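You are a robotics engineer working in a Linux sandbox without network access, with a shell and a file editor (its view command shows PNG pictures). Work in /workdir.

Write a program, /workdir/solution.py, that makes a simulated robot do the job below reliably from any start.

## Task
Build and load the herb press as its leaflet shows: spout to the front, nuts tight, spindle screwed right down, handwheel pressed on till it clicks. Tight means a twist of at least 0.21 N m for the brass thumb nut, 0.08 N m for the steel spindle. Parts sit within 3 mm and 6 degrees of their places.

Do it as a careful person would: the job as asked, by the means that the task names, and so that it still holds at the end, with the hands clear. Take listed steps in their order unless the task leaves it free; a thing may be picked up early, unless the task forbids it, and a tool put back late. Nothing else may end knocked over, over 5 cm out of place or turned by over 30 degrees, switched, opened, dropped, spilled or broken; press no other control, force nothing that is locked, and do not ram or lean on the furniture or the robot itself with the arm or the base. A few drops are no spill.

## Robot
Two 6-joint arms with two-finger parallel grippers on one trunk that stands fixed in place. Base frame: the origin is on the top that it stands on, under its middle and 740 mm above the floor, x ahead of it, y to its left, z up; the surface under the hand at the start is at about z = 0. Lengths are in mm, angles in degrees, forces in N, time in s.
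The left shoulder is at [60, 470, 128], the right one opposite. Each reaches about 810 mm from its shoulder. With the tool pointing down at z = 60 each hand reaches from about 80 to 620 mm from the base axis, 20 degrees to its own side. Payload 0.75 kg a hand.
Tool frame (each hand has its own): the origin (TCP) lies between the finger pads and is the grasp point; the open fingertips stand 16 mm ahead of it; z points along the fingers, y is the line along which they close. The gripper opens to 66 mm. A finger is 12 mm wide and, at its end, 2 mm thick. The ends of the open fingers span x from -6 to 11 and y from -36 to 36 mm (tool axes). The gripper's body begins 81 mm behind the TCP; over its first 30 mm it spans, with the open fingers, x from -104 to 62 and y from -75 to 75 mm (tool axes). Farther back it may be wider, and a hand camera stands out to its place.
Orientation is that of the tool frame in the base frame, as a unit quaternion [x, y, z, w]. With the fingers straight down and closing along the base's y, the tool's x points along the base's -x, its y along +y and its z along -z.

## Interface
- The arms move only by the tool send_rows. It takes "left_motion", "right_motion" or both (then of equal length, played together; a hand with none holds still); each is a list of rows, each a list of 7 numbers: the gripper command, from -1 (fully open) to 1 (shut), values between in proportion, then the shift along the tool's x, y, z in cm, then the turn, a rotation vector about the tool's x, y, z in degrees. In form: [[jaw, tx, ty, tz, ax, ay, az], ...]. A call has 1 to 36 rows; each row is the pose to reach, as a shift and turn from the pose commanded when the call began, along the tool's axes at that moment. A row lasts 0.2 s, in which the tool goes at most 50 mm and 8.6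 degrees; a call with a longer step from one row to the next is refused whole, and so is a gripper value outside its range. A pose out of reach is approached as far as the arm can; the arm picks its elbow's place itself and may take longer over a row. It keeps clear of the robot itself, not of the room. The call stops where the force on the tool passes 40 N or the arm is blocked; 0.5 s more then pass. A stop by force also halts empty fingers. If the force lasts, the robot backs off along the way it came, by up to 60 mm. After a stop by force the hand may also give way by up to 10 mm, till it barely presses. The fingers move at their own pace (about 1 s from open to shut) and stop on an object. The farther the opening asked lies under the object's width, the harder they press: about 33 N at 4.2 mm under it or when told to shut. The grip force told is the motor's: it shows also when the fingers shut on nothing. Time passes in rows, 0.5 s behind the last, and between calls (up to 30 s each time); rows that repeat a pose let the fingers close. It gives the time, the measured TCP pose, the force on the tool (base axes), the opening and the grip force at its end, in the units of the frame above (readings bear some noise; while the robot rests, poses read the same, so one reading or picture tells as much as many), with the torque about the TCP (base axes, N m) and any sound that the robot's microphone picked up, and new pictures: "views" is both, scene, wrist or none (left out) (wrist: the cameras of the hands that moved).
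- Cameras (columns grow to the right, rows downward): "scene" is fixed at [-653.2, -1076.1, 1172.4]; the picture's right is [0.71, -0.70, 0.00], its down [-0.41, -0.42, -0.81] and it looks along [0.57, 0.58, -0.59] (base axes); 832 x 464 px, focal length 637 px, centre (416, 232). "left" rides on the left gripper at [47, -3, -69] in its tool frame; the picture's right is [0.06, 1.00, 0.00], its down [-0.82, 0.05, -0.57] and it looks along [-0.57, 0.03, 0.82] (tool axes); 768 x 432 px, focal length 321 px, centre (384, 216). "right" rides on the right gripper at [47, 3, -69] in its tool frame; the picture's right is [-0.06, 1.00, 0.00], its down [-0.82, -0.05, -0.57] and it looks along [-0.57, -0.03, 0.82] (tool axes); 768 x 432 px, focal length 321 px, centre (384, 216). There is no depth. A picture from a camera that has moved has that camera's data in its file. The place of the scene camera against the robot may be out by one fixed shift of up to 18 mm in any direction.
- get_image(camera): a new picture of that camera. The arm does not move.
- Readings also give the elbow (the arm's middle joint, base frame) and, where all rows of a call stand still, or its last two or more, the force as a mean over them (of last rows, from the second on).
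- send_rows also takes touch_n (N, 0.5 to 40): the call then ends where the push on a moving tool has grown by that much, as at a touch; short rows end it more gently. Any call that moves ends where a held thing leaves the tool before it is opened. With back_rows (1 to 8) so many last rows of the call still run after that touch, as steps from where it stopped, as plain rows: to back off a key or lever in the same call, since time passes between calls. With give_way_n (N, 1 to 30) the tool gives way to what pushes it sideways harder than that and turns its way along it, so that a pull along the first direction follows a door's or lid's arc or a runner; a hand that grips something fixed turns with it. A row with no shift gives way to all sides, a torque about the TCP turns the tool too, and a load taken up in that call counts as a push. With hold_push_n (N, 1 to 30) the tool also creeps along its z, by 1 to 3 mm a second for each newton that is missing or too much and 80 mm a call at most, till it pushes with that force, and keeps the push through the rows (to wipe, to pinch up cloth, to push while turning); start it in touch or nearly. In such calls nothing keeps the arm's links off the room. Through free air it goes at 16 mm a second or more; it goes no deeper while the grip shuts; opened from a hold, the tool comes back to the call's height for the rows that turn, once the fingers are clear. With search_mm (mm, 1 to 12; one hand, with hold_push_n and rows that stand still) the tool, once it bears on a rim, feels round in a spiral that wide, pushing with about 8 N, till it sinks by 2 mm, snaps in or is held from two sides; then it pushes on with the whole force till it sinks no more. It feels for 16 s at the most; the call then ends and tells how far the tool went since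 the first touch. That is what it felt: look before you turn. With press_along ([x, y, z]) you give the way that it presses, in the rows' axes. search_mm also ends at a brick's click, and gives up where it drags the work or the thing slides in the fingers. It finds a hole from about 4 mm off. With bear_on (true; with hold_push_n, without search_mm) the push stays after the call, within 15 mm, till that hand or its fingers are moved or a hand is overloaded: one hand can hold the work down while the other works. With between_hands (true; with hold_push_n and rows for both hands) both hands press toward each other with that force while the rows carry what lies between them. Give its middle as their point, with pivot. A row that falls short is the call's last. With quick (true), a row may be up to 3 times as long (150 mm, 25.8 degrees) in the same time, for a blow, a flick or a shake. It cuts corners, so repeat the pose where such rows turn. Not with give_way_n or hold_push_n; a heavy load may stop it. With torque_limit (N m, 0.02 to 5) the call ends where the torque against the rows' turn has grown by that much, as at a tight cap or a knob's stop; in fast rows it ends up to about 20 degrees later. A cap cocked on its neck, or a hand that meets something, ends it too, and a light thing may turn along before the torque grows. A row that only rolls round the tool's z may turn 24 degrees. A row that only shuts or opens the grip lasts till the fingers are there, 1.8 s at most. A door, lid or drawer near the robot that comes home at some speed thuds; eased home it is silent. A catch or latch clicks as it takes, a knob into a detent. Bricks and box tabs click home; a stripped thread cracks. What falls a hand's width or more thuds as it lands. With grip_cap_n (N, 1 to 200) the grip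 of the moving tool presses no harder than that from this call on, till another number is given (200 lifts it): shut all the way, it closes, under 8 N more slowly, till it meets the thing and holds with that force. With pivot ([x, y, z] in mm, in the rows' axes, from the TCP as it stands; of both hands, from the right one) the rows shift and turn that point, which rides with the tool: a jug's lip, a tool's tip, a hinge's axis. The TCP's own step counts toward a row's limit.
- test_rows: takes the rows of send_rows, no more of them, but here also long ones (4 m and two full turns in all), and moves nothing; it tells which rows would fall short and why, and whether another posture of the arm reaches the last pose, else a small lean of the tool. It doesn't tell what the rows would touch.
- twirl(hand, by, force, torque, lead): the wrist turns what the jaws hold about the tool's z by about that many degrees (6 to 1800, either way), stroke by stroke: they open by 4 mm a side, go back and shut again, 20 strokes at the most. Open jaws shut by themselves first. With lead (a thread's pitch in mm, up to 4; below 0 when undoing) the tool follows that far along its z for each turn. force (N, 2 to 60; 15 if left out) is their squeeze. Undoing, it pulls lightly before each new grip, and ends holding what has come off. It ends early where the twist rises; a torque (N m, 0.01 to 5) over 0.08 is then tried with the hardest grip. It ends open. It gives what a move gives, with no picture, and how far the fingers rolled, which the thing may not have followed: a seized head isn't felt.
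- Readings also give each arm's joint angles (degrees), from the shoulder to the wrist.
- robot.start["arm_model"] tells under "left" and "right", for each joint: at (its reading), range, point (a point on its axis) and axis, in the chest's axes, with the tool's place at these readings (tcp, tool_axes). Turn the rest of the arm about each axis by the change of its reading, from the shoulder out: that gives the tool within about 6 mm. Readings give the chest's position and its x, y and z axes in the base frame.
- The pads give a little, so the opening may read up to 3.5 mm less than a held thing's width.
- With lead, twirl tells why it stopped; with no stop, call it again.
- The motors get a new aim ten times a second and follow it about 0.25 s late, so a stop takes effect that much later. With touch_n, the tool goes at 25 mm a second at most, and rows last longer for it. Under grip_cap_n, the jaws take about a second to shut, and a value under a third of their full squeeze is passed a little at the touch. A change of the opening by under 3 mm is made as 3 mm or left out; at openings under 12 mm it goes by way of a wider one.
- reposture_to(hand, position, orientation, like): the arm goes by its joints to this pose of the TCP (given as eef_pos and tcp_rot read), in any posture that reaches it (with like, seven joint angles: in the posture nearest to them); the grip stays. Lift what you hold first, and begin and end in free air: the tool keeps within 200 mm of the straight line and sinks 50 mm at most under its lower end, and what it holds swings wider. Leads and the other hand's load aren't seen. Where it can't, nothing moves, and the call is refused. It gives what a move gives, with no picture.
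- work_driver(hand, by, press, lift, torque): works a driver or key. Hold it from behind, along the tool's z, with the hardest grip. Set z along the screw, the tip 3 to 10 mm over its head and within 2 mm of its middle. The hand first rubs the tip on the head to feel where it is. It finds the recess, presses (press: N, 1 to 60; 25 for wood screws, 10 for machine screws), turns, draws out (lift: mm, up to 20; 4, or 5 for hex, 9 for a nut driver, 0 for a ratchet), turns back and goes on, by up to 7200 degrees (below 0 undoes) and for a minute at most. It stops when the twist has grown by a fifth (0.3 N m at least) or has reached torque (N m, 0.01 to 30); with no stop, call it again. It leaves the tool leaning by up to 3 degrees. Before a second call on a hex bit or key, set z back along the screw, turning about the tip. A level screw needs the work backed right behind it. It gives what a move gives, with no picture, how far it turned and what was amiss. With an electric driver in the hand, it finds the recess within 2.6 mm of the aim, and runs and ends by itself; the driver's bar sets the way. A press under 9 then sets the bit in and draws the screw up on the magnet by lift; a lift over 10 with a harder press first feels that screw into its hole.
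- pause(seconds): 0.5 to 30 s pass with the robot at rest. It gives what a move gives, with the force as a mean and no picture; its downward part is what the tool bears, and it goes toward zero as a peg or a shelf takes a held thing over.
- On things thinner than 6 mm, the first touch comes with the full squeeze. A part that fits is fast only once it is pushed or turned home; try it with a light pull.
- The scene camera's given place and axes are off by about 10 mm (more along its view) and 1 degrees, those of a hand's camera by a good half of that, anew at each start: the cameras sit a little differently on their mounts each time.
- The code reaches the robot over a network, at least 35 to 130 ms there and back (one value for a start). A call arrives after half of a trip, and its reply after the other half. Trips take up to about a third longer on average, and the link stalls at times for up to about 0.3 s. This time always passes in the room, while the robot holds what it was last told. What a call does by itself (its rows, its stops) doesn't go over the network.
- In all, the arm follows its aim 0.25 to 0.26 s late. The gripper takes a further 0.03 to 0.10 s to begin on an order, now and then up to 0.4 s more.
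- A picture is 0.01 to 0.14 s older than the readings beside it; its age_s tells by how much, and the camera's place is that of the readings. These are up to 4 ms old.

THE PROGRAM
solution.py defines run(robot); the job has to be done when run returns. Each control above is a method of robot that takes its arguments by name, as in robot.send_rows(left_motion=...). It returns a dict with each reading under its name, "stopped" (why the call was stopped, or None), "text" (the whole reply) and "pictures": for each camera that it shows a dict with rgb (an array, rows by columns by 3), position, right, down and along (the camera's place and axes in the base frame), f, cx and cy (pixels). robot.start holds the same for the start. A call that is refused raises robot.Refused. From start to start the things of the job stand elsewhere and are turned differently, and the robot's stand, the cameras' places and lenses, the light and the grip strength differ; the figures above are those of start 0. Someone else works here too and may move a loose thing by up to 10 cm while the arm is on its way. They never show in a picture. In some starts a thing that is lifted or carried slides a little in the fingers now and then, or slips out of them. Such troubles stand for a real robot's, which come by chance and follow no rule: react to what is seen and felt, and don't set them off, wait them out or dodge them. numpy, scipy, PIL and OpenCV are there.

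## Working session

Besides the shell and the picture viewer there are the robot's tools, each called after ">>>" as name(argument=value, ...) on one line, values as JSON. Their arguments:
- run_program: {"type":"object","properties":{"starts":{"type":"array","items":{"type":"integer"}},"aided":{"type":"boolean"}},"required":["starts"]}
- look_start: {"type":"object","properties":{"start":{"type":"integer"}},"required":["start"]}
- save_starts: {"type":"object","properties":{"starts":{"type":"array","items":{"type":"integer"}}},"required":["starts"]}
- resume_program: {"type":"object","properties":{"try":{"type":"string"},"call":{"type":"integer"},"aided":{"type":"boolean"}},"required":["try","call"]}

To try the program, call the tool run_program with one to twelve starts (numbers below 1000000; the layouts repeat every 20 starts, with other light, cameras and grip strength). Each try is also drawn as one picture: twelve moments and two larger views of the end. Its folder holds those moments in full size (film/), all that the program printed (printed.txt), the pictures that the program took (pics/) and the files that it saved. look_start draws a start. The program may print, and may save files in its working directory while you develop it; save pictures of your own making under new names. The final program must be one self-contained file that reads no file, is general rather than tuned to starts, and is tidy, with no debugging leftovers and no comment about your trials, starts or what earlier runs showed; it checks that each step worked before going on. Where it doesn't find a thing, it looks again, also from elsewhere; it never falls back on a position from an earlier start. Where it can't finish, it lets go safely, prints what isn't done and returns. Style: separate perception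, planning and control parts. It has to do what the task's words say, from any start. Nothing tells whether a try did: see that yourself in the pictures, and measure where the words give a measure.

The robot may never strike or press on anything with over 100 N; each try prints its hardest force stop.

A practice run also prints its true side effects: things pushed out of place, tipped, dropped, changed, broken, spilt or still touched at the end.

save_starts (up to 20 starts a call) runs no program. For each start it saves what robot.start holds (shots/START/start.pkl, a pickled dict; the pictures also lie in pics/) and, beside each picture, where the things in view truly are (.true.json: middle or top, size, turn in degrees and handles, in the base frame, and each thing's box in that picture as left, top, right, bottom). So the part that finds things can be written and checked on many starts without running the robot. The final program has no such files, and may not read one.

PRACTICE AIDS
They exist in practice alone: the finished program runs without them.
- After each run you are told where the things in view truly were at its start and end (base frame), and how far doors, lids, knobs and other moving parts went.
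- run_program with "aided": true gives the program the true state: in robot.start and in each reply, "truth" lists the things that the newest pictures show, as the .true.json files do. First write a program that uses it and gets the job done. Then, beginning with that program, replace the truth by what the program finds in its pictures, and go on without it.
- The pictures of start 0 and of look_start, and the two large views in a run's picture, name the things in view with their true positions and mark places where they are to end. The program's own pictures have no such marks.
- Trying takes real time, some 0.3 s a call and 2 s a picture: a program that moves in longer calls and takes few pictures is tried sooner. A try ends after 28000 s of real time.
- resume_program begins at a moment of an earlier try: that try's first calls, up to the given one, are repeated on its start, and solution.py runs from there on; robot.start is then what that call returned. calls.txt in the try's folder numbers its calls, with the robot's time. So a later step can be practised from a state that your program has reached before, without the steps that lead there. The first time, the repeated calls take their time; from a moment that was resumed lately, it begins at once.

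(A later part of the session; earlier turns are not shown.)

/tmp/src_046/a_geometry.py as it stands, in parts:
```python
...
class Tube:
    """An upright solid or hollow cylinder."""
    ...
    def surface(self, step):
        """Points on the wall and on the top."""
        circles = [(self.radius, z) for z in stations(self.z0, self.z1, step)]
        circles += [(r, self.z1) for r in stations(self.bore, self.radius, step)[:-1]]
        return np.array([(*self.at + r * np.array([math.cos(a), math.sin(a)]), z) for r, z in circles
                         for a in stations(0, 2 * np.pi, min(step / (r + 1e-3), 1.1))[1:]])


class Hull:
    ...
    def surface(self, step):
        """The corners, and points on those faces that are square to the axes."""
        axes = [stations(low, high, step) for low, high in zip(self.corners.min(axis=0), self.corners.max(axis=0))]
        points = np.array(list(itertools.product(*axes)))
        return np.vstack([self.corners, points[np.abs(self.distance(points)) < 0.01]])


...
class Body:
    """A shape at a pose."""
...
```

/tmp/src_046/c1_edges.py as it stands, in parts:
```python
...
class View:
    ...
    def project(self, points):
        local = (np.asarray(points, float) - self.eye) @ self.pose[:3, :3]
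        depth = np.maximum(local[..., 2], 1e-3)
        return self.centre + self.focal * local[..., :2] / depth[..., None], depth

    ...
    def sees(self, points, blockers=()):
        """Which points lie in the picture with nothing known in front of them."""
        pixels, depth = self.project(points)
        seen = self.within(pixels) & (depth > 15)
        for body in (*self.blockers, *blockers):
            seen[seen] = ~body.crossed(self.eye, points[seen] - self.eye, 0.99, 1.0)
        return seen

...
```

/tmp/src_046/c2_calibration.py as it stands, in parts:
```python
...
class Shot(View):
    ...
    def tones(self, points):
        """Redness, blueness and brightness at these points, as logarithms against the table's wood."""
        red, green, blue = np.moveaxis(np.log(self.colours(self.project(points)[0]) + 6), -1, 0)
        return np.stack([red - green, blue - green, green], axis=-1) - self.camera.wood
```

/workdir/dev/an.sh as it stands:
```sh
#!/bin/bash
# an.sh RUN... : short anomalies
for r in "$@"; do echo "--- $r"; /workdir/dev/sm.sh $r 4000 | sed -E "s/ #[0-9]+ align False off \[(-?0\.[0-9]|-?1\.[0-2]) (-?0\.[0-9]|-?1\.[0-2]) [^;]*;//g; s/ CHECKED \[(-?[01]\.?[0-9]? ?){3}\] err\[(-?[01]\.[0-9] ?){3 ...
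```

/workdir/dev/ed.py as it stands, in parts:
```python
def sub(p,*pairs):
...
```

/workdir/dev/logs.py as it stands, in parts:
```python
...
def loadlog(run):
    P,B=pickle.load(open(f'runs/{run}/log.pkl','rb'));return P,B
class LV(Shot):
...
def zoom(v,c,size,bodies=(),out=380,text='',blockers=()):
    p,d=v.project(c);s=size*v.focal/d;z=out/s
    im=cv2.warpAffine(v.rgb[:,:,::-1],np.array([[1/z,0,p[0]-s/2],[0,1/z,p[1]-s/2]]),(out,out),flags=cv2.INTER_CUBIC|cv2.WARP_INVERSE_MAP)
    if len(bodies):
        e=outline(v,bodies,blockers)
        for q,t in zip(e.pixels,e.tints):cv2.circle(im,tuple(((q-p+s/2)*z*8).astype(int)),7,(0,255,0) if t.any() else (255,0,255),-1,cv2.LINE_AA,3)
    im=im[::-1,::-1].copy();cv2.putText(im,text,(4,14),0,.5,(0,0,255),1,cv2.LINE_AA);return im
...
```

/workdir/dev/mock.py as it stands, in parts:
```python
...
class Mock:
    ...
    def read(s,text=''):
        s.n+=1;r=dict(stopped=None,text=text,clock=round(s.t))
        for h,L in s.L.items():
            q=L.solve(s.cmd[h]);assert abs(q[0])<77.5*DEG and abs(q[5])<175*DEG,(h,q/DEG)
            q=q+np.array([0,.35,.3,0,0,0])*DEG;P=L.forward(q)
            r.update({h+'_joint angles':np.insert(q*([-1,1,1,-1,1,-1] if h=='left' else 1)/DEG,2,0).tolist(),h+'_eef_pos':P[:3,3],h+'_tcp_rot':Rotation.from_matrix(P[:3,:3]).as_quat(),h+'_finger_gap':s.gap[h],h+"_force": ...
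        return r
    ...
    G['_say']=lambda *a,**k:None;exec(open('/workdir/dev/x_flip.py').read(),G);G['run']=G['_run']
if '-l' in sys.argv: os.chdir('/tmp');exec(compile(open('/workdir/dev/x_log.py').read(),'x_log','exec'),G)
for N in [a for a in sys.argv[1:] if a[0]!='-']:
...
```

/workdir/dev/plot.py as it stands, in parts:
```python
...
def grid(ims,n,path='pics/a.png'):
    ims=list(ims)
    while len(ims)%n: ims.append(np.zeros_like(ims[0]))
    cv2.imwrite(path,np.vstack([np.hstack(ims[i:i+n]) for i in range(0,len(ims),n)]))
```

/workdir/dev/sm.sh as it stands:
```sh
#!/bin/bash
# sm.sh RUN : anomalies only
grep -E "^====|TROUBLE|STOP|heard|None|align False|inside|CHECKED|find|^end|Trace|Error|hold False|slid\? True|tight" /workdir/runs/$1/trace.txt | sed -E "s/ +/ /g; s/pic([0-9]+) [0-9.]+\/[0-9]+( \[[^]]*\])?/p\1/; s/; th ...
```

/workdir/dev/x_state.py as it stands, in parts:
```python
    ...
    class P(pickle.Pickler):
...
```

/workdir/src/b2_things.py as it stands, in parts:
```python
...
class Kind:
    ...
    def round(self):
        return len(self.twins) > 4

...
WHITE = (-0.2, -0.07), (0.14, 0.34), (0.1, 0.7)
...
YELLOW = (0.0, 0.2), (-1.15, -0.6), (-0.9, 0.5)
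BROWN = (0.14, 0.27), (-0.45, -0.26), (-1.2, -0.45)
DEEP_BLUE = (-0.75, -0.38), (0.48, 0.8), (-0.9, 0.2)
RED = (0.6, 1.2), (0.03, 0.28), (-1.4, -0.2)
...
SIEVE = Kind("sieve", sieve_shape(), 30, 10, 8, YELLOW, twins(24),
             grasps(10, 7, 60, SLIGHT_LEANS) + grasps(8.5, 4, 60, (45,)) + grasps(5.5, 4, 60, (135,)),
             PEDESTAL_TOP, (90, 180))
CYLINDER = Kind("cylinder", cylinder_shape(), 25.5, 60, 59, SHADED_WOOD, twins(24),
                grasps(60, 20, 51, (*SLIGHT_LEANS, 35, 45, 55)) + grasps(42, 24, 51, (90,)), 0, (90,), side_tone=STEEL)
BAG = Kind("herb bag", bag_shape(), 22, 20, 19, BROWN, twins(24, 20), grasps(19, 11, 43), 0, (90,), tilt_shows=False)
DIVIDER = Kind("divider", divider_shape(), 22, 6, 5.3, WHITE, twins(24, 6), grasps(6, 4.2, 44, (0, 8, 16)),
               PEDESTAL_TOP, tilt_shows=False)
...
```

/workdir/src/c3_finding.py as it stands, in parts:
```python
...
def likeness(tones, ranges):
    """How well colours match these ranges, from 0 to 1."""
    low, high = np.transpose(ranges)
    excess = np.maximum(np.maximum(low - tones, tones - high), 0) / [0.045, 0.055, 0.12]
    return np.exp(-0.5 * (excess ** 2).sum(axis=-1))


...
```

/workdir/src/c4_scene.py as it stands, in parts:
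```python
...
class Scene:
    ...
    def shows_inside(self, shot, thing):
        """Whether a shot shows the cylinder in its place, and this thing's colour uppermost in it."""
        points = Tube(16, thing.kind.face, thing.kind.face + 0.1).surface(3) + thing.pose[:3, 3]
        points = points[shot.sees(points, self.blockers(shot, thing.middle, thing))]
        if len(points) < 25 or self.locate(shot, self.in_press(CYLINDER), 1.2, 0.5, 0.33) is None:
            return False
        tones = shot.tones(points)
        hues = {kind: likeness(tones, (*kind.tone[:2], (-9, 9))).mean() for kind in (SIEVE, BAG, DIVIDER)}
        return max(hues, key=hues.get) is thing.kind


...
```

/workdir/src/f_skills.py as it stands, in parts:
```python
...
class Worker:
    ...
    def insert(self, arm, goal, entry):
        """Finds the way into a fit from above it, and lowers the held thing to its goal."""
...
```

```bash
cd /workdir; dev/an.sh 049_start16 049_start17; timeout 100 python3 dev/offs.py runs/048_start14 runs/049* | cut -c1-170 | grep -v -e mean -e '^sd'; grep -n -B3 -A8 TROUBLE runs/049_start16/trace.txt | cut -c1-200 | head -40
```

```text
--- 049_start16
 #41 drip pan; ok; #90 sieve; ok; #116 cylinder; ok; #144 herb bag; inside True 157 [.16 .01 -2.36] [.00 .10 .00] err[-0.1 -1.0 0.0] tilt 0; ok; #167 divider; inside True 160 [-.13 .19 -.91] [.00 .00 1.00] err[0.9 -1.0 0.0] tilt 0; ok; #190 herb bag; #194 p52 locate herb bag .04/73 None; #194 TROUBLE the herb bag is not where it was; #194 herb bag; #198 p53 #200 pic54 .00/0 find 2 .75 [221.8 -183.1 0.0] 0 err[0.8 -0.1 0.0] tilt 0; #202 p55 #204 pic56 .00/0 find 4 .74 [221.3 -183.3 0.0] 0 err[0.3 -0.3 0.0] tilt 0; inside True 160 [.21 -.37 -1.65] [.01 .97 .00] err[-0.1 1.0 0.0] tilt 0; ok; #232 ram; ok; #261 pillar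; ok; #300 pillar; ok; #334 crossbeam; ok; #367 thumb nut; ok; #448 tq; .15 .20 .26 .31 .34 T; .37 .34 T; ok; #464 thumb nut; ok; #548 tq; .15 .20 .24 .27 .30 .34 T; .32 .25 .24 .23 .14 T; ok; #568 spindle; ok; #653 tq; .18 .18 .23 T; .40 T; ok; #671 handwheel; ok; #712 {} heard: snap; ok;end 716 1178.8 911 57;  

--- 049_start17
 #41 drip pan; #45 p18 locate drip pan .02/258 None; #45 TROUBLE the drip pan is not where it was; #45 drip pan; #50 p19 #52 pic20 .67/510 [-0.4 0.2 -0.1] find 2 0.6 [-109.5 -261.1 0.0][0 0 106.0] 0 err[0.4 0.8 -0.0] tilt 0 yaw 14.0; #54 p21 #56 pic22 .60/50 [-0.1 0.3 0.0] find 4 .61 [-109.4 -261.0 0.0][0 0 105.7] 0 err[0.4 0.9 -0.0] tilt 0 yaw 14.0; ok; #87 sieve; ok; #113 cylinder; ok; #139 herb bag; inside True 138 [.22 -.29 -2.21] [.03 .60 .00] err[0.0 -0.6 0.0] tilt 0; ok; #167 divider; inside True 160 [-.12 .18 -.87] [.00 .00 1.00] err[0.0 -0.6 0.0] tilt 0; ok; #191 herb bag; inside True 160 [.21 -.32 -1.33] [.01 .93 .00] err[0.0 0.4 0.0] tilt 0; ok; #236 ram; ok; #262 pillar; ok; #296 pillar; ok; #329 crossbeam; ok; #361 thumb nut; ok; #437 tq; .15 .21 .27 .27 .34 .42 T; .25 .31 .40 T; ok; #455 thumb nut; ok; #539 tq; .17 .24 .34 .35 T; .21 .26 .38 T; ok; #555 spindle; ok; #647 tq; .16 .18 .23 T; .19 .25 T; ok; #662 handwheel; ok; #706 {} heard: snap; ok;end 710 1110.8 912 56;  

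== drip pan
048_start14  r10   holderr -0.8 0.1 | align 0.2 0.3 | dip -1.1 -1.5 | seen 0.1 -1.2 | err -0.3 0.1 | true -10 -1
049_start16  r10   holderr -0.1 0.2 | align -0.1 -0.3 | dip -1.2 -1.4 | seen -0.5 -0.6 | err 0.2 -0.4 | true -11 0
049_start17  l-10  holderr 0.1 0.1 | align 0.3 -0.2 | dip -0.1 0.1 | seen 0.1 0.2 | err -0.5 0.2 | true -10 0
== sieve
048_start14  l0    holderr -0.1 0.0 | align -0.2 -0.2 | dip -0.8 0.9 | seen -0.4 -0.0 | err -0.4 0.0 | true 0 0
049_start16  l0    holderr 0.2 0.3 | align 0.1 -0.1 | dip 0.3 0.8 | seen 0.4 0.1 | err 0.4 0.1 | true 0 0
049_start17  l0    holderr 0.3 -0.3 | align 0.1 -0.2 | dip -0.7 0.6 | seen -0.2 0.3 | err -0.2 0.4 | true 0 0
== cylinder
048_start14  r-16  holderr -0.5 -0.3 | align -0.5 -0.9 | dip -0.6 -1.3 | seen 0.0 -0.4 | err -0.9 -0.4 | true 0 0
049_start16  l8    holderr -0.1 -0.7 | align -0.4 0.2 | dip 0.1 0.8 | seen -0.4 -0.0 | err 0.3 -0.0 | true 0 0
049_start17  l0    holderr 0.9 -0.5 | align 0.3 0.2 | dip -0.5 0.7 | seen -0.4 0.6 | err -0.2 0.5 | true 0 0
== herb bag
048_start14  l16   holderr -0.8 -0.2 | align -0.2 -0.9 | dip -0.3 -0.4 | seen | err 0.2 -0.4 | true -2 0
048_start14  r16   holderr -0.1 0.1 | align -0.3 1.2 | dip -0.2 0.6 | seen | err 0.2 -0.4 | true -2 0
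049_start16  l0    holderr 0.3 0.2 | align 0.3 -0.3 | dip 0.8 0.3 | seen | err -0.1 -1.0 | true 1 1
049_start16  r16   holderr -0.6 -0.3 | align -0.2 -0.3 | dip -0.2 -0.5 | seen | err -0.1 1.0 | true 1 -1
049_start17  l8    holderr -0.2 -0.1 | align -0.0 0.1 | dip -0.6 0.4 | seen | err 0.0 -0.6 | true 0 1
049_start17  l0    holderr -0.0 -0.2 | align 0.3 -0.3 | dip 0.6 -0.8 | seen | err 0.0 0.4 | true 0 0
== divider
048_start14  l0    holderr -0.4 0.5 | align 0.4 0.1 | dip -0.3 0.9 | seen | err -0.8 -0.4 | true -1 0
049_start16  l0    holderr -0.2 -0.5 | align -0.3 -0.3 | dip -0.1 -0.3 | seen | err 0.9 -1.0 | true 0 1
049_start17  l0    holderr 0.1 -0.1 | align -0.3 -0.1 | dip 0.1 -0.8 | seen | err 0.0 -0.6 | true 0 1
== ram
048_start14  r16   holderr -0.2 -0.1 | align -0.0 -0.1 | dip -0.1 -1.6 | seen -1.3 -1.4 | err -0.2 -0.3 | true -1 -1
049_start16  r16   holderr 0.4 -0.3 | align 0.2 -0.4 | dip -0.7 -1.0 | seen -0.2 -1.0 | err -0.1 -0.0 | true 0 -1
049_start17  l-8   holderr 0.2 0.7 | align -0.4 0.3 | dip -0.9 1.1 | seen -0.9 1.7 | err 0.1 0.6 | true -1 1
124-==== #190 t=289.8 herb bag
125-#190 t=289.8 PICK herb bag right 35 True [296.6 -163.6 0.0][0.0 0.0 0.0]
126-  #194 pic52 0.00/0      locate herb bag 0.04/73 None
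127:  #194 TROUBLE the herb bag is not where it was
128-==== #194 t=300.1 herb bag
129-  #198 pic53 0.00/0   #200 pic54 0.00/0   find 2 0.75 [221.8 -183.1 0.0][0.0 0.0 0.0] 0  err[0.8 -0.1 0.0] true[221 -183 10] tilt 0
130-  #202 pic55 0.63/25   #204 pic56 0.00/0   find 4 0.74 [221.3 -183.3 0.0][0.0 0.0 0.0] 0  err[0.3 -0.3 0.0] true[221 -183 10] tilt 0
131-#204 t=314.9 PICK herb bag right 16 True [221.3 -183.3 0.0][0.0 0.0 0.0]
132-  #207 pic57 0.00/0      locate herb bag 0.71/114 [220.7 -183.3 -0.5][-0.1 -0.0 30.0] err[-0.3 -0.3 -0.5] true[221 -183 10] tilt 0
133-  #208 align True off [-0.0 -0.8 -0.0 0.2 0.1 -0.2] h7.4 [34 47 54 -2 62 6]
134-  #209 pic58 0.00/0      locate herb bag 0.71/114 [220.7 -183.3 -0.3][-0.2 -0.1 30.0] err[-0.4 -0.3 -0.3] true[221 -183 10] tilt 0
135-  #209 align True off [0.1 -0.8 -0.0 0.1 0.3 -0.3] h7.2 [34 47 54 -2 62 6]
```

```bash
cd /workdir; cat > /tmp/ins.py <<'E'
import sys,re;sys.path.insert(0,'dev')
from logs import *
ims=[]
for r in sorted(glob.glob('runs/04[0-9]*'))[::1]:
    try:T=open(r+'/trace.txt').read();P,B=loadlog(r[5:])
    except Exception as e: continue
    secs=T.split('==== ')
    cy=[s for s in secs if s.split('\n')[0].endswith('cylinder') and 'CHECKED' in s];bg=[s for s in secs if s.split('\n')[0].endswith('herb bag') and 'CHECKED' in s]
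    if not cy or not bg: continue
    out=[]
    for s in (cy[-1],bg[0]):
        i=int(re.findall(r'pic(\d+)',s)[-1]);p=P[i];v=LV(p);C=[T for n,T in p['things'] if n=='cylinder'][0]
        pts=Tube(16,19,19.1).surface(3)+B[:3,3]+[0,0,23];pts=pts[v.sees(pts,[Body(CYLINDER.shape,C)])]
        t=v.tones(pts) if len(pts) else np.zeros((1,3))
        px=v.project(pts)[0].astype(int) if len(pts) else np.zeros((1,2),int);rgb=v.rgb[px[:,1],px[:,0]].mean(0)
        out.append(f"{len(pts):4d} {np.median(t,0)} sd{t.std(0)} rgb{rgb.round()} {np.array([likeness(t,(*k.tone[:2],(-9,9))).mean() for k in(SIEVE,BAG,DIVIDER)])}")
        ims.append(zoom(v,B[:3,3]+[0,0,55],80,out=150))
    print(r[5:].ljust(12),' | '.join(out))
    del P
grid([np.clip(255*(i/255.)**.6,0,255).astype('u1') for i in ims],8)
E
timeout 500 python3 /tmp/ins.py; grep -n "def tones" -A14 src/c1_edges.py src/c2_calibration.py
```

```text
040_start13   148 [ 0.1  -0.76 -0.84] sd[0.09 0.26 0.54] rgb[86. 68. 23.] [0.82 0.05 0.02] |  123 [ 0.22 -0.25 -2.35] sd[0.05 0.11 0.14] rgb[18. 11.  4.] [0.   0.67 0.  ]
040_start4    146 [ 0.12 -0.79 -0.86] sd[0.09 0.26 0.48] rgb[87. 66. 22.] [0.89 0.01 0.03] |  152 [ 0.18 -0.1  -2.55] sd[0.05 0.09 0.23] rgb[13.  8.  4.] [0.   0.21 0.  ]
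041_start1    160 [ 0.05 -0.62  0.09] sd[0.08 0.29 0.29] rgb[218. 185.  86.] [0.66 0.   0.08] |  160 [ 0.21 -0.17 -2.09] sd[0.05 0.11 0.34] rgb[24. 16.  8.] [0.   0.44 0.  ]
041_start5    160 [ 0.1  -0.77 -0.79] sd[0.09 0.27 0.4 ] rgb[95. 73. 25.] [0.86 0.01 0.06] |  110 [ 0.21 -0.08 -2.66] sd[0.09 0.12 0.22] rgb[10.  5.  2.] [0.   0.17 0.02]
042_start8    160 [-0.11 -0.23  0.24] sd[0.07 0.35 0.29] rgb[225. 221. 149.] [0.19 0.   0.23] |  160 [ 0.19 -0.22 -2.11] sd[0.05 0.09 0.19] rgb[24. 17.  9.] [0.   0.61 0.  ]
042_start9    160 [ 0.1  -0.73 -0.36] sd[0.1  0.29 0.46] rgb[153. 117.  49.] [0.83 0.01 0.07] |  122 [ 0.24 -0.23 -2.43] sd[0.09 0.17 0.24] rgb[17.  9.  4.] [0.01 0.47 0.01]
045_start18   160 [ 0.1  -0.73 -0.85] sd[0.06 0.27 0.4 ] rgb[111.  84.  30.] [0.81 0.03 0.05] |  105 [ 0.21 -0.31 -2.07] sd[0.06 0.11 0.25] rgb[31. 19.  8.] [0.02 0.8  0.  ]
045_start19   160 [ 0.03 -0.57  0.21] sd[0.11 0.32 0.31] rgb[234. 200.  96.] [0.53 0.   0.07] |  160 [ 0.18 -0.13 -2.42] sd[0.09 0.17 0.16] rgb[16.  9.  4.] [0.01 0.31 0.  ]
046_start10   160 [ 0.1  -0.7  -0.66] sd[0.07 0.25 0.37] rgb[138. 115.  45.] [0.89 0.01 0.06] |  137 [ 0.2  -0.28 -1.93] sd[0.04 0.11 0.26] rgb[33. 24. 12.] [0.04 0.8  0.  ]
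046_start11   160 [ 0.1  -0.72 -0.24] sd[0.07 0.29 0.34] rgb[123. 101.  40.] [0.88 0.   0.07] |  120 [ 0.17 -0.04 -2.61] sd[0.11 0.15 0.17] rgb[7. 4. 1.] [0.   0.1  0.02]
047_start10   146 [ 0.12 -0.77 -0.81] sd[0.07 0.21 0.39] rgb[106.  86.  30.] [0.92 0.01 0.02] |  126 [ 0.2  -0.25 -2.11] sd[0.07 0.11 0.41] rgb[31. 23. 14.] [0.   0.73 0.03]
047_start12   144 [ 0.11 -0.88 -0.96] sd[0.06 0.23 0.31] rgb[76. 58. 17.] [0.93 0.01 0.03] |  103 [ 0.25 -0.29 -2.23] sd[0.05 0.1  0.25] rgb[23. 12.  4.] [0.   0.66 0.  ]
048_start14   160 [ 0.11 -0.79 -0.83] sd[0.11 0.31 0.56] rgb[96. 76. 27.] [0.82 0.05 0.06] |  114 [ 0.21 -0.11 -2.77] sd[0.11 0.17 0.33] rgb[12.  7.  3.] [0.   0.21 0.  ]
049_start16   128 [ 0.12 -0.84 -0.97] sd[0.05 0.25 0.36] rgb[52. 42. 13.] [0.91 0.03 0.03] |  150 [ 0.19 -0.07 -2.36] sd[0.09 0.1  0.19] rgb[11.  7.  4.] [0.   0.09 0.  ]
049_start17   160 [ 0.12 -0.79 -0.96] sd[0.07 0.23 0.41] rgb[88. 66. 21.] [0.87 0.03 0.02] |  139 [ 0.24 -0.28 -2.21] sd[0.06 0.15 0.17] rgb[23. 14.  5.] [0.04 0.63 0.  ]
src/c2_calibration.py:162:    def tones(self, points):
src/c2_calibration.py-163-        """Redness, blueness and brightness at these points, as logarithms against the table's wood."""
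src/c2_calibration.py-164-        red, green, blue = np.moveaxis(np.log(self.colours(self.project(points)[0]) + 6), -1, 0)
src/c2_calibration.py-165-        return np.stack([red - green, blue - green, green], axis=-1) - self.camera.wood
```

```bash
cd /workdir; cat > /tmp/e1.py <<'E'
import sys; sys.path.insert(0,'dev')
from ed import sub
sub('b2_','''DEEP_BLUE = ''','''DIM_BROWN = (0.13, 0.3), (-0.45, -0.02), (-3.5, -0.45)
DEEP_BLUE = ''')
sub('c4_','''        hues = {kind: likeness(tones, (*kind.tone[:2], (-9, 9))).mean() for kind in (SIEVE, BAG, DIVIDER)}
        return max(hues, key=hues.get) is thing.kind
''','''        hues = {kind: likeness(tones, (*tone[:2], (-9, 9))).mean()
                for kind, tone in ((SIEVE, YELLOW), (BAG, DIM_BROWN), (DIVIDER, WHITE))}
        return hues[thing.kind] >= max(*hues.values(), 0.2)
''')
sub('/workdir/dev/x_log.py',"likeness(t,(*k.tone[:2],(-9,9))).mean() for k in(SIEVE,BAG,DIVIDER)","likeness(t,(*k[:2],(-9,9))).mean() for k in(YELLOW,DIM_BROWN,WHITE)")
E
python3 /tmp/e1.py; sed -i 's/likeness(t,(\*k.tone\[:2\],(-9,9))).mean() for k in(SIEVE,BAG,DIVIDER)/likeness(t,(*k[:2],(-9,9))).mean() for k in(YELLOW,DIM_BROWN,WHITE)/' /tmp/ins.py;  timeout 500 python3 /tmp/ins.py | sed -E 's/sd\[[^]]*\]//g'; sed -n 1,95p src/a_geometry.py; cat src/b1*; cat dev/build.py
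```

```text
040_start13   148 [ 0.1  -0.76 -0.84]  rgb[86. 68. 23.] [0.82 0.06 0.02] |  123 [ 0.22 -0.25 -2.35]  rgb[18. 11.  4.] [0.   0.98 0.  ]
040_start4    146 [ 0.12 -0.79 -0.86]  rgb[87. 66. 22.] [0.89 0.02 0.03] |  152 [ 0.18 -0.1  -2.55]  rgb[13.  8.  4.] [0.   0.93 0.  ]
041_start1    160 [ 0.05 -0.62  0.09]  rgb[218. 185.  86.] [0.66 0.   0.08] |  160 [ 0.21 -0.17 -2.09]  rgb[24. 16.  8.] [0.   0.94 0.  ]
041_start5    160 [ 0.1  -0.77 -0.79]  rgb[95. 73. 25.] [0.86 0.02 0.06] |  110 [ 0.21 -0.08 -2.66]  rgb[10.  5.  2.] [0.   0.78 0.02]
042_start8    160 [-0.11 -0.23  0.24]  rgb[225. 221. 149.] [0.19 0.   0.23] |  160 [ 0.19 -0.22 -2.11]  rgb[24. 17.  9.] [0.   0.97 0.  ]
042_start9    160 [ 0.1  -0.73 -0.36]  rgb[153. 117.  49.] [0.83 0.02 0.07] |  122 [ 0.24 -0.23 -2.43]  rgb[17.  9.  4.] [0.01 0.77 0.01]
045_start18   160 [ 0.1  -0.73 -0.85]  rgb[111.  84.  30.] [0.81 0.04 0.05] |  105 [ 0.21 -0.31 -2.07]  rgb[31. 19.  8.] [0.02 0.91 0.  ]
045_start19   160 [ 0.03 -0.57  0.21]  rgb[234. 200.  96.] [0.53 0.01 0.07] |  160 [ 0.18 -0.13 -2.42]  rgb[16.  9.  4.] [0.01 0.77 0.  ]
046_start10   160 [ 0.1  -0.7  -0.66]  rgb[138. 115.  45.] [0.89 0.01 0.06] |  137 [ 0.2  -0.28 -1.93]  rgb[33. 24. 12.] [0.04 0.95 0.  ]
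046_start11   160 [ 0.1  -0.72 -0.24]  rgb[123. 101.  40.] [0.88 0.01 0.07] |  120 [ 0.17 -0.04 -2.61]  rgb[7. 4. 1.] [0.   0.53 0.02]
047_start10   146 [ 0.12 -0.77 -0.81]  rgb[106.  86.  30.] [0.92 0.01 0.02] |  126 [ 0.2  -0.25 -2.11]  rgb[31. 23. 14.] [0.   0.96 0.03]
047_start12   144 [ 0.11 -0.88 -0.96]  rgb[76. 58. 17.] [0.93 0.01 0.03] |  103 [ 0.25 -0.29 -2.23]  rgb[23. 12.  4.] [0.   0.91 0.  ]
048_start14   160 [ 0.11 -0.79 -0.83]  rgb[96. 76. 27.] [0.82 0.06 0.06] |  114 [ 0.21 -0.11 -2.77]  rgb[12.  7.  3.] [0.   0.66 0.  ]
049_start16   128 [ 0.12 -0.84 -0.97]  rgb[52. 42. 13.] [0.91 0.03 0.03] |  150 [ 0.19 -0.07 -2.36]  rgb[11.  7.  4.] [0.   0.65 0.  ]
049_start17   160 [ 0.12 -0.79 -0.96]  rgb[88. 66. 21.] [0.87 0.04 0.02] |  139 [ 0.24 -0.28 -2.21]  rgb[23. 14.  5.] [0.04 0.86 0.  ]
"""Builds and loads the herb press with two arms.

The file has five parts: geometry, models of the things, perception, planning and control;
the job that uses them comes last. Lengths are in mm and angles in radians unless noted.
"""
import contextlib
import functools
import itertools
import math
from collections import Counter
from dataclasses import dataclass, field, replace

import cv2
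import numpy as np
from scipy import linalg, ndimage
from scipy.spatial import ConvexHull, cKDTree
from scipy.spatial.transform import Rotation

# ======================================================================================
# Geometry
# ======================================================================================

DEG = np.pi / 180
UP = np.array([0.0, 0.0, 1.0])


def unit(v):
    v = np.asarray(v, float)
    return v / (np.linalg.norm(v, axis=-1, keepdims=True) + 1e-12)


def wrap(angle):
    return (angle + np.pi) % (2 * np.pi) - np.pi


def rot_x(a):
    c, s = math.cos(a), math.sin(a)
    return np.array([[1, 0, 0], [0, c, -s], [0, s, c]])


def rot_y(a):
    c, s = math.cos(a), math.sin(a)
    return np.array([[c, 0, s], [0, 1, 0], [-s, 0, c]])


def rot_z(a):
    c, s = math.cos(a), math.sin(a)
    return np.array([[c, -s, 0], [s, c, 0], [0, 0, 1]])


def rot_exp(vector):
    return Rotation.from_rotvec(vector).as_matrix()


def rot_log(matrix):
    return Rotation.from_matrix(matrix).as_rotvec()


def rot_between(a, b):
    """The shortest turn that takes direction a to direction b."""
    a, b = unit(a), unit(b)
    axis = np.cross(a, b)
    return rot_exp(unit(axis) * np.arctan2(np.linalg.norm(axis), a @ b))


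def frame(position=(0, 0, 0), rotation=None):
    pose = np.eye(4)
    pose[:3, 3] = position
    if rotation is not None:
        pose[:3, :3] = rotation
    return pose


def inverse(pose):
    return frame(-pose[:3, :3].T @ pose[:3, 3], pose[:3, :3].T)


def carry(pose, points):
    return np.asarray(points, float) @ pose[:3, :3].T + pose[:3, 3]


def motion(twist, pivot):
    """The rigid motion that turns by twist[3:] about the pivot and shifts by twist[:3]."""
    turn = rot_exp(twist[3:])
    return frame(pivot - turn @ pivot + twist[:3], turn)


def twist_between(start, end):
    """Shift and turn, in the outer frame's axes, that lead from one pose to another."""
    return np.r_[end[:3, 3] - start[:3, 3], rot_log(end[:3, :3] @ start[:3, :3].T)]


def displaced(pose, twist):
    return motion(np.asarray(twist, float), pose[:3, 3]) @ pose

# ======================================================================================
# Models: the robot
# ======================================================================================

FULL_GAP = 66.0
FINGERTIP = 16.0
FINGERTIPS = np.array([0, 0, FINGERTIP - 4])
FINGERS_DOWN = np.diag([-1.0, 1.0, -1.0])


def camera_mount(side):
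    """The nominal pose of a hand's camera in its tool frame."""
    sign = 1 if side == "left" else -1
    along = unit([-0.5735, sign * 0.0345, 0.8185])
    down = unit(np.cross(along, [sign * 0.06, 0.9982, 0]))
    return frame([47.8, -sign * 2.8, -68.1], np.c_[np.cross(down, along), down, along])


def finger_solids(gap):
    solids = []
    for side in (-1, 1):
        tip = [(x, y, FINGERTIP) for x in (-1.5, 8.4) for y in (0, 1.85)]
        knuckle = [(x, y, -35) for x in (-20.2, 18.5) for y in (5.2, 24.4)]
        heel = [(x, y, -52) for x in (-28, 28) for y in (3, 30)]
        root = [(x, y, -81) for x in (-22, 22) for y in (3, 30)]
        for corners in (tip + knuckle, knuckle + heel + root):
            solids.append(Hull([(x, side * (gap / 2 + y), z) for x, y, z in corners]))
    return solids


@functools.lru_cache(maxsize=200)
def finger_shape(gap):
    """The fingers at an opening, with the edges that the hand's own camera sees."""
    shape = Shape(1.0, (-1, -1, -1)).solid(*finger_solids(gap))
    for side in (-1, 1):
        inner, outer = side * gap / 2, side * (gap / 2 + 1.85)
        shape.line((-2.1, inner + side * 0.16, 14.5), (-19.6, inner + side * 5.08, -33.5))
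        shape.line((0.0, inner, FINGERTIP), (6.9, inner, FINGERTIP))
        shape.line((8.7, outer + side * 0.68, 14.5), (15.5, outer + side * 15.75, -19.7))
    return shape


def finger_ends(gap):
    """Points along the edges of the fingers' last stretch."""
    return np.vstack([edge for end in finger_shape(gap).solids[::2]
                      for edge in np.linspace(end.corners[:4], end.corners[4:], 14)[:8]])


# The gripper behind its fingers, in the tool frame: rail, camera, the housing opposite it, and wrist.
PALM = Shape().solid(block((-26, 26), (-75, 75), (-118, -81)), block((36, 64), (-16, 16), (-92, -62)),
                     block((-106, -30), (-24, 24), (-158, -100)), block((-34, 40), (-34, 34), (-230, -81)))

# The robot's fixed parts: the post between the arms, and the foot of each arm.
ROBOT_BODIES = [Body(Shape().solid(Tube(24, 0, 620)), frame(rotation=rot_y(-12 * DEG))),
                Body(Shape().solid(Tube(48, 0, 45), Tube(70, 0, 165, at=(60, 470)), Tube(70, 0, 165, at=(60, -470))))]


class Linkage:
    """The kinematics of one arm: waist, shoulder, elbow and a wrist whose three axes meet."""

    UPPER_ARM, CRANK, FOREARM, HAND, REACH = 305.85, 11.227 * DEG, 300.0, 199.8, 599.0
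    LOW = np.array([-76, -90, 0, -120, 9, -172]) * DEG
    HIGH = np.array([76, 68, 165, 120, 124, 172]) * DEG

    def __init__(self, shoulder):
        self.shoulder = np.array(shoulder, float)

    def chain(self, q):
        """The tool's pose, and a point on and the direction of each joint's axis."""
        waist = rot_z(q[0])
        elbow = self.shoulder + self.UPPER_ARM * waist @ rot_y(q[1] + self.CRANK)[:, 2]
        forearm = waist @ rot_y(q[1] + q[2])
        wrist = elbow + self.FOREARM * forearm[:, 2]
        rolled = forearm @ rot_z(q[3])
        tool = rolled @ rot_y(q[4]) @ rot_z(q[5])
        points = np.array([self.shoulder, self.shoulder, elbow, wrist, wrist, wrist])
        axes = np.array([UP, waist[:, 1], waist[:, 1], forearm[:, 2], rolled[:, 1], tool[:, 2]])
        return frame(wrist + self.HAND * tool[:, 2], tool), points, axes

    def forward(self, q):
        return self.chain(q)[0]

    def jacobian(self, q, point=None):
        """The twist at a point (the TCP if none is given) that each joint causes."""
        pose, points, axes = self.chain(q)
        return np.vstack([np.cross(axes, (pose[:3, 3] if point is None else point) - points).T, axes.T])

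    def solve(self, pose):
        """The joint angles for a tool pose, elbow up; beyond reach the arm is stretched out."""
        wrist = self.wrist(pose) - self.shoulder
        upper, fore = self.UPPER_ARM, self.FOREARM
        bend = math.acos(min(max((wrist @ wrist - upper ** 2 - fore ** 2) / (2 * upper * fore), -1), 1))
        waist = math.atan2(wrist[1], wrist[0])
        lean = (math.atan2(math.hypot(wrist[0], wrist[1]), wrist[2])
                - math.atan2(fore * math.sin(bend), upper + fore * math.cos(bend)))
        rest = (rot_z(waist) @ rot_y(lean + bend)).T @ pose[:3, :3]
        return np.array([waist, lean - self.CRANK, bend + self.CRANK, math.atan2(rest[1, 2], rest[0, 2]),
                         math.acos(min(max(rest[2, 2], -1), 1)), math.atan2(rest[2, 1], -rest[2, 0])])

    def wrist(self, pose):
        return pose[:3, 3] - self.HAND * pose[:3, 2]

    def leant(self, pose, pivot):
        """The pose, leant about a point as little as it takes for the wrist to be within reach."""
        home, back = self.shoulder - pivot, self.wrist(pose) - pivot
        most = (home @ home + back @ back - self.REACH ** 2) / (2 * np.linalg.norm(home) * np.linalg.norm(back))
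        excess = np.arccos(np.clip(unit(home) @ unit(back), -1, 1)) - np.arccos(np.clip(most, -1, 1))
        return pose if excess <= 0 else motion(np.r_[0, 0, 0, excess * unit(np.cross(back, home))], pivot) @ pose
import glob,sys
parts=[open(f).read().rstrip('\n') for f in sorted(glob.glob('/workdir/src/*.py'))]
for f in sys.argv[1:]: parts.append(open(f).read().rstrip('\n'))
open('/workdir/solution.py','w').write('\n\n\n'.join(parts)+'\n')
compile(open('/workdir/solution.py').read(),'s','exec')
```

```bash
cd /workdir; cat src/c1* src/c2*
```

```text
# ======================================================================================
# Perception: fitting shapes to the edges in a picture
# ======================================================================================

class View:
    """A picture with the pose of its camera (x right, y down, z along the view)."""

    def __init__(self, picture, pose, blockers=()):
        self.rgb = np.ascontiguousarray(picture["rgb"], np.uint8)
        self.focal = float(picture["f"])
        self.centre = np.array([picture["cx"], picture["cy"]]) - 0.5
        self.pose = pose
        self.blockers = list(blockers)
        self._slopes = {}

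    @property
    def eye(self):
        return self.pose[:3, 3]

    def project(self, points):
        local = (np.asarray(points, float) - self.eye) @ self.pose[:3, :3]
        depth = np.maximum(local[..., 2], 1e-3)
        return self.centre + self.focal * local[..., :2] / depth[..., None], depth

    def rays(self, pixels):
        flat = (np.asarray(pixels, float) - self.centre) / self.focal
        return np.concatenate([flat, np.ones(flat.shape[:-1] + (1,))], axis=-1) @ self.pose[:3, :3].T

    def on_level(self, pixels, z):
        """Where the rays through these pixels meet the level plane at height z."""
        rays = self.rays(pixels)
        return self.eye + rays * ((z - self.eye[2]) / np.minimum(rays[..., 2:], -1e-3))

    def within(self, pixels, margin=3):
        size = np.array(self.rgb.shape[1::-1])
        return np.all((pixels > margin) & (pixels < size - 1 - margin), axis=-1)

    def sees(self, points, blockers=()):
        """Which points lie in the picture with nothing known in front of them."""
        pixels, depth = self.project(points)
        seen = self.within(pixels) & (depth > 15)
        for body in (*self.blockers, *blockers):
            seen[seen] = ~body.crossed(self.eye, points[seen] - self.eye, 0.99, 1.0)
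        return seen

    def colours(self, pixels):
        return sample(self.rgb, pixels).astype(float)

    def slopes(self, blur):
        """Colour gradients along x and y, as a share of the brightness nearby."""
        if blur not in self._slopes:
            smooth = cv2.GaussianBlur(self.rgb.astype(np.float32), (0, 0), blur)
            level = cv2.GaussianBlur(smooth.mean(axis=2), (0, 0), 7)[..., None] + 40
            gain = max(blur, 1.0) / (8 * level)
            self._slopes[blur] = (cv2.Sobel(smooth, -1, 1, 0) * gain, cv2.Sobel(smooth, -1, 0, 1) * gain)
        return self._slopes[blur]

    def contrast(self, pixels, normals, tints, blur):
        """Edge strength, 0 to 1, across each sample's normal at each of its trial pixels."""
        gx, gy = (sample(slope, pixels) for slope in self.slopes(blur))
        nx, ny = (normals[:, i, None, None].astype(np.float32) for i in (0, 1))
        across, along = gx * nx + gy * ny, gy * nx - gx * ny
        plain = np.sqrt((across ** 2).sum(axis=2)) * 0.7
        tinted = -(across * tints[:, None, :].astype(np.float32)).sum(axis=2)
        strength = np.where(tints.any(axis=1)[:, None], tinted, plain)
        strength = np.maximum(strength - 0.35 * np.sqrt((along ** 2).sum(axis=2)) - 0.004, 0)
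        return strength / (strength + 0.04)


def sample(image, pixels):
    flat = np.clip(pixels, -1, 4000).astype(np.float32).reshape(-1, 2)
    rows = np.pad(flat, ((0, 256 - len(flat) % 256), (0, 0))).reshape(-1, 256, 2)
    values = cv2.remap(image, rows, None, cv2.INTER_LINEAR, borderMode=cv2.BORDER_REPLICATE)
    return values.reshape(-1, 3)[:len(flat)].reshape(np.shape(pixels)[:-1] + (3,))


@dataclass
class Outline:
    """The edge samples of some bodies that a view should show."""
    points: np.ndarray
    pixels: np.ndarray
    normals: np.ndarray
    tints: np.ndarray
    index: np.ndarray
    total: int

    def __len__(self):
        return len(self.points)


def outline(view, bodies, blockers=(), margin=1.0):
    """Finds the visible edge samples; those on a tinted silhouette get outward normals."""
    eye, columns, total = view.eye, [], 0
    for body in bodies:
        points, tangents, straight = body.shape.edges(carry(inverse(body.pose), eye))
        points, tangents = carry(body.pose, points), tangents @ body.pose[:3, :3].T
        index = total + np.arange(len(points))
        total += len(points)
        pixels, depth = view.project(points)
        rays = points - eye
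        lengths = np.linalg.norm(rays, axis=1)
        sideways = np.cross(rays / lengths[:, None], tangents)
        keep = view.within(pixels) & (depth > 15) & (np.linalg.norm(sideways, axis=1) > 0.15)
        for other in bodies:
            keep &= ~other.crossed(eye, rays, 1 - 1.5 / lengths, -0.25 if other is body else 0.1)
        for other in (*view.blockers, *blockers):
            keep &= ~other.crossed(eye, rays, 1 - 1.5 / lengths, margin)
        points, pixels, rays, index, straight = (a[keep] for a in (points, pixels, rays, index, straight))
        sideways = unit(sideways[keep])
        sign = np.zeros(len(points))
        if body.shape.tint.any() or body.shape.soft:
            for side in (-1, 1):
                sign -= side * body.crossed(eye, rays + 0.9 * side * sideways, np.inf)
        step = view.project(points + tangents[keep] * 0.1)[0] - pixels
        normals = unit(np.c_[-step[:, 1], step[:, 0]])
        outward = view.project(points + 0.1 * sideways * np.where(sign < 0, -1, 1)[:, None])[0] - pixels
        normals *= np.where((normals * outward).sum(axis=1) < 0, -1, 1)[:, None]
        tints, shown = np.outer((sign != 0) & straight, body.shape.tint), (sign != 0) | (not body.shape.soft)
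        columns.append([a[shown] for a in (points, pixels, normals, tints, index)])
    return Outline(*(np.concatenate(column) for column in zip(*columns)), total)


def pixel_jacobian(view, points, pivot):
    """How the pixels of points move with a small twist of them about the pivot."""
    local = (points - view.eye) @ view.pose[:3, :3]
    axes = view.pose[:3, :3].T
    by_shift = axes[None, :2] - local[:, :2, None] / local[:, 2, None, None] * axes[None, 2:]
    by_shift = by_shift * (view.focal / local[:, 2, None, None])
    return np.concatenate([by_shift, np.cross((points - pivot)[:, None, :], by_shift)], axis=2)


def edge_candidates(view, edges, reach, blur):
    """Offsets along each normal at which the picture has an edge, and their strengths."""
    step = 0.5 if reach < 6 else 1.0
    offsets = np.arange(-reach - step, reach + 1.5 * step, step)
    trial = edges.pixels[:, None] + offsets[None, :, None] * edges.normals[:, None]
    profile = view.contrast(trial, edges.normals, edges.tints, blur)
    before, here, after = profile[:, :-2], profile[:, 1:-1], profile[:, 2:]
    peak = (here > before) & (here >= after)
    fraction = 0.5 * (after - before) / np.maximum(2 * here - before - after, 1e-6)
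    return offsets[1:-1] + step * np.where(peak, fraction, 0), np.where(peak, here, 0)


@dataclass
class Fit:
    """The motion that lays bodies onto a picture, and how well the picture bears it out.

    score counts all edges alike; balanced gives as much weight to those in the direction that matches worst.
    """
    motion: np.ndarray
    information: np.ndarray
    score: float
    balanced: float
    seen: float
    count: int


NO_FIT = Fit(np.eye(4), np.zeros((6, 6)), 0.0, 0.0, 0.0, 0)


def best_slides(view, edges, pivot, cov, count):
    """Twists that slide the whole outline to where it meets most edges, best first."""
    mean = pixel_jacobian(view, edges.points, pivot).mean(axis=0)
    play = mean @ cov @ mean.T
    reach = np.minimum(2.8 * np.sqrt(np.diag(play)), 90)
    if reach.max() < 2.5:
        return [np.zeros(6)]
    step, blur = (1.0, 0.8) if reach.max() < 12 else (2.0, 1.5) if reach.max() < 50 else (3.0, 2.2)
    xs, ys = (step * np.arange(-np.ceil(r / step), np.ceil(r / step) + 1) for r in reach)
    slides = np.stack(np.meshgrid(xs, ys), axis=-1)
    flat = slides.reshape(-1, 2)
    some = slice(None, None, len(edges) // 160 + 1)
    trial = edges.pixels[some, None] + flat[None]
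    score = view.contrast(trial, edges.normals[some], edges.tints[some], blur).mean(axis=0)
    score = score * np.exp(-0.02 * np.einsum("ni,ij,nj->n", flat, np.linalg.inv(play), flat))
    score = score.reshape(slides.shape[:2])
    peaks = np.argwhere((score == ndimage.maximum_filter(score, 5)) & (score >= 0.7 * score.max()))
    peaks = sorted(map(tuple, peaks), key=lambda p: -score[p])[:count]
    return [cov @ mean.T @ np.linalg.solve(play, slides[p]) for p in peaks]


def refine(view, bodies, pivot, cov, twist, blockers, widths, size_doubt):
    """Draws an outline onto the edges near it, looking less and less far around.

    A seventh unknown lets the outline swell, so that an error of size isn't taken for one of distance.
    """
    prior, swell = np.linalg.inv(linalg.block_diag(cov, size_doubt ** 2)), 0.0
    for width in widths:
        move = motion(twist, pivot)
        edges = outline(view, [body.moved(move) for body in bodies], blockers)
        if len(edges) < 8:
            return NO_FIT
        offsets, strengths = edge_candidates(view, edges, np.ceil(2.5 * width + 1), 0.8 if width < 3 else 1.5)
        rows = np.einsum("ni,nij->nj", edges.normals, pixel_jacobian(view, edges.points, pivot + twist[:3]))
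        rows = np.c_[rows, (rows[:, :3] * (edges.points - edges.points.mean(axis=0))).sum(axis=1)]
        change = np.r_[np.zeros(6), swell]
        for _ in range(4):
            miss = offsets - (rows @ change)[:, None]
            share = strengths ** 2 * np.exp(-0.5 * (miss / width) ** 2)
            weight = share.sum(axis=1) / (share.sum(axis=1) + 0.12)
            aim = (share * offsets).sum(axis=1) / (share.sum(axis=1) + 1e-9)
            weighted = rows.T * (weight / max(width, 1.3) ** 2)
            information = weighted @ rows
            change = np.linalg.solve(information + prior, weighted @ aim - prior @ np.r_[twist, 0])
        twist, swell = np.r_[twist[:3] + change[:3], rot_log(rot_exp(change[3:6]) @ rot_exp(twist[3:]))], change[6]
    support = (strengths * np.exp(-0.5 * (miss / (width + 0.3)) ** 2)).max(axis=1)
    worst = linalg.eigvalsh(edges.normals.T * support @ edges.normals, edges.normals.T @ edges.normals + 0.1 * np.eye(2))[0]
    likely = np.exp(-0.004 * np.r_[twist, swell] @ prior @ np.r_[twist, swell])
    return Fit(motion(twist, pivot), information[:6, :6], likely * support.mean(), likely * (support.mean() + worst) / 2,
               len(edges) / edges.total, len(edges))


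def fit_bodies(view, bodies, pivot, cov, blockers=(), width=2.5, tries=3, size_doubt=1e-5):
    """Fits bodies that move as one; cov tells how far they may shift and turn about the pivot."""
    edges = outline(view, bodies, blockers)
    if len(edges) < 8:
        return NO_FIT
    finest = 0.8 + bodies[0].shape.ripple * view.focal / view.project(edges.points)[1].mean()
    widths = [max(w, finest) for w in (9, 6, 4, 2.5, 1.6, 1.1, 0.8) if w <= width]
    fits = [refine(view, bodies, pivot, cov, start, blockers, widths, size_doubt)
            for start in best_slides(view, edges, pivot, cov, tries)]
    return max(fits, key=lambda fit: fit.score * min(fit.count / len(edges), 1) ** 0.5, default=NO_FIT)


# ======================================================================================
# Perception: where a hand truly is
# ======================================================================================

class Calibration:
    """Learns from sightings of the press where a tool truly is at given joint readings.

    Its parameters are the joints' offsets, the sag of four joints under the hand's weight,
    a shift of the whole arm and a displacement of the tool. What they leave unexplained is
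    kept as a local correction that fades with the change of posture and with age.
    """

    PRIOR = np.r_[np.array([1.2, 1.0, 1.0, 2.8, 2.0, 2.8]) * DEG, np.full(4, 0.5 * DEG),
                  12, 12, 1.0, 0.35, 0.35, 0.6, 0.15 * DEG, 0.15 * DEG]
    LOCAL_JOINTS = np.array([0.04, 0.06, 0.06, 0.1, 0.1, 0.1]) * DEG
    LOCAL_REACH, MEMORY = 0.3, 36

    def __init__(self, linkage):
        self.linkage = linkage
        self.values = np.zeros(len(self.PRIOR))
        self.sightings = []
        self._weights, self._inverse, self._slopes, self._local = np.zeros(0), np.zeros((0, 0)), [], []

    def _levers(self, q):
        pose, points, axes = self.linkage.chain(q)
        torques = np.cross(UP, pose[:3, 3] - 100 * pose[:3, 2] - points[1:5])
        return (torques * axes[1:5]).sum(axis=1) / 300

    def _offsets(self, q):
        return self.values[:6] + np.r_[0, self.values[6:10] * self._levers(q), 0]

    def _tool(self):
        return frame(self.values[13:16], rot_exp([*self.values[16:18], 0]))

    def _modelled(self, q):
        return shifted(self.linkage.forward(q + self._offsets(q)) @ self._tool(), self.values[10:13])

    def _slope(self, q):
        """The tool's twist for a change of each parameter."""
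        joints, axes = self.linkage.jacobian(q), self.linkage.forward(q)[:3, :3]
        tool = np.block([[axes, np.zeros((3, 2))], [np.zeros((3, 3)), axes[:, :2]]])
        return np.hstack([joints, joints[:, 1:5] * self._levers(q), np.eye(6)[:, :3], tool])

    def _local_root(self, q):
        return np.hstack([self.linkage.jacobian(q) * self.LOCAL_JOINTS, 0.25 * np.eye(6)[:, :3]])

    def _local_link(self, q, age):
        """The covariance of the local correction at q with that at each sighting."""
        postures = np.array([sighting[0] for sighting in self.sightings])
        ages = np.arange(len(postures))[::-1]
        near = np.exp(-0.5 * ((postures - q) ** 2).sum(axis=1) / self.LOCAL_REACH ** 2 - np.abs(ages - age) / 12)
        return (self._local_root(q) @ np.vstack(self._local).T) * np.repeat(near, 6)

    def _correction(self, q):
        return self._local_link(q, 0) @ self._weights if self.sightings else np.zeros(6)

    def pose(self, q):
        return displaced(self._modelled(q), self._correction(q))

    def rough_joints(self, pose):
        """The joint readings for a true pose, to within a few millimetres."""
        return self.linkage.solve(shifted(pose, -self.values[10:13])) - self.values[:6]

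    def slack(self, pose):
        """What an arm has to spare at a pose: the least of degrees in a joint and of mm in reach."""
        q, linkage = self.rough_joints(pose), self.linkage
        reach = np.linalg.norm(linkage.wrist(pose) - self.values[10:13] - linkage.shoulder)
        joints = np.minimum(q - linkage.LOW, linkage.HIGH - q) / DEG * [3, 1, 1, 1, 1, 1] - 5
        return min(joints.min(), linkage.REACH - reach)

    def reachable(self, pose, point=(0, 0, 0)):
        """The pose, leant if need be about a point that rides with the tool."""
        pose = shifted(pose, -self.values[10:13])
        return shifted(self.linkage.leant(pose, carry(pose, point)), self.values[10:13])

    def posture(self, pose):
        """The joint readings that bring the tool nearest to a pose."""
        return np.clip(self.joints(self.reachable(pose)), self.linkage.LOW, self.linkage.HIGH)

    def joints(self, pose):
        """The joint readings at which the tool truly has this pose."""
        q = self.rough_joints(pose)
        for _ in range(2):
            plain = shifted(displaced(pose, -self._correction(q)), -self.values[10:13]) @ inverse(self._tool())
            q = self.linkage.solve(plain) - self._offsets(q)
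        return q

    def doubt(self, q):
        """The covariance of the tool's pose at these readings."""
        slope, root = self._slope(q) * self.PRIOR, self._local_root(q)
        cov = slope @ slope.T + root @ root.T
        if self.sightings:
            link = slope @ self._slopes.T + self._local_link(q, 0)
            cov = cov - link @ self._inverse @ link.T
        return cov + spread(0.3, 0.08)

    def add(self, q, pose, information):
        """Takes in a sighting: the tool's true pose at readings q, and how well it was seen."""
        noise = np.linalg.inv(0.1 * information + np.linalg.inv(spread(100, 30))) + spread(0.12, 0.05)
        self.sightings.append((q, pose, noise))
        if len(self.sightings) > self.MEMORY:
            del self.sightings[self.MEMORY // 3]
        self._solve()

    def _solve(self):
        postures, poses, noises = zip(*self.sightings)
        self._slopes = np.vstack([self._slope(q) * self.PRIOR for q in postures])
        self._local = [self._local_root(q) for q in postures]
        local = np.vstack([self._local_link(q, len(postures) - 1 - i) for i, q in enumerate(postures)])
        self._inverse = np.linalg.inv(self._slopes @ self._slopes.T + local + linalg.block_diag(*noises))
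        for _ in range(3):
            misses = np.concatenate([twist_between(self._modelled(q), pose) for q, pose in zip(postures, poses)])
            self._weights = self._inverse @ (misses + self._slopes @ (self.values / self.PRIOR))
            self.values = self.PRIOR * (self._slopes.T @ self._weights)

    def move_world(self, shift):
        """Follows a shift of the frame in which the sightings were given."""
        self.sightings = [(q, shifted(pose, shift), noise) for q, pose, noise in self.sightings]
        if self.sightings:
            self._solve()


class Camera:
    """A hand's camera: how it sits on the hand, where that hand is, and how it shows the table's wood."""

    def __init__(self, side, linkage):
        self.side, self.mount = side, camera_mount(side)
        self.calibration = Calibration(linkage)
        self.wood = np.zeros(3)

    def learn_mount(self, shots):
        """Finds the camera's place on the hand from where it sees the fingers."""
        nominal, twists = camera_mount(self.side), []
        for shot in shots:
            view = View(shot.picture, nominal)
            fit = fit_bodies(view, [Body(finger_shape(round(shot.gap, 1)))], view.eye, spread(4, 0.4), width=9)
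            twists.append((fit.score, twist_between(nominal, inverse(fit.motion) @ nominal)))
        best = max(score for score, _ in twists)
        self.mount = displaced(nominal, np.median([twist for score, twist in twists if score >= 0.9 * best], axis=0))


class Shot(View):
    """A picture from a hand's camera, placed by the joint readings that go with it."""

    def __init__(self, picture, camera, q, gap):
        super().__init__(picture, None)
        self.picture, self.camera, self.q, self.gap = picture, camera, q, gap
        self.update()

    def update(self):
        """Places the shot anew by what the calibration has learnt."""
        self.tool = self.camera.calibration.pose(self.q)
        self.pose = self.tool @ self.camera.mount
        self.blockers = [Body(finger_shape(round(self.gap)), self.tool)]

    def doubt(self, point):
        """The covariance, about a point, of the scene's pose as this shot places it."""
        lever = np.eye(6)
        lever[:3, 3:] = np.cross(point - self.tool[:3, 3], np.eye(3))
        return lever @ self.camera.calibration.doubt(self.q) @ lever.T

    def tones(self, points):
        """Redness, blueness and brightness at these points, as logarithms against the table's wood."""
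        red, green, blue = np.moveaxis(np.log(self.colours(self.project(points)[0]) + 6), -1, 0)
        return np.stack([red - green, blue - green, green], axis=-1) - self.camera.wood
```

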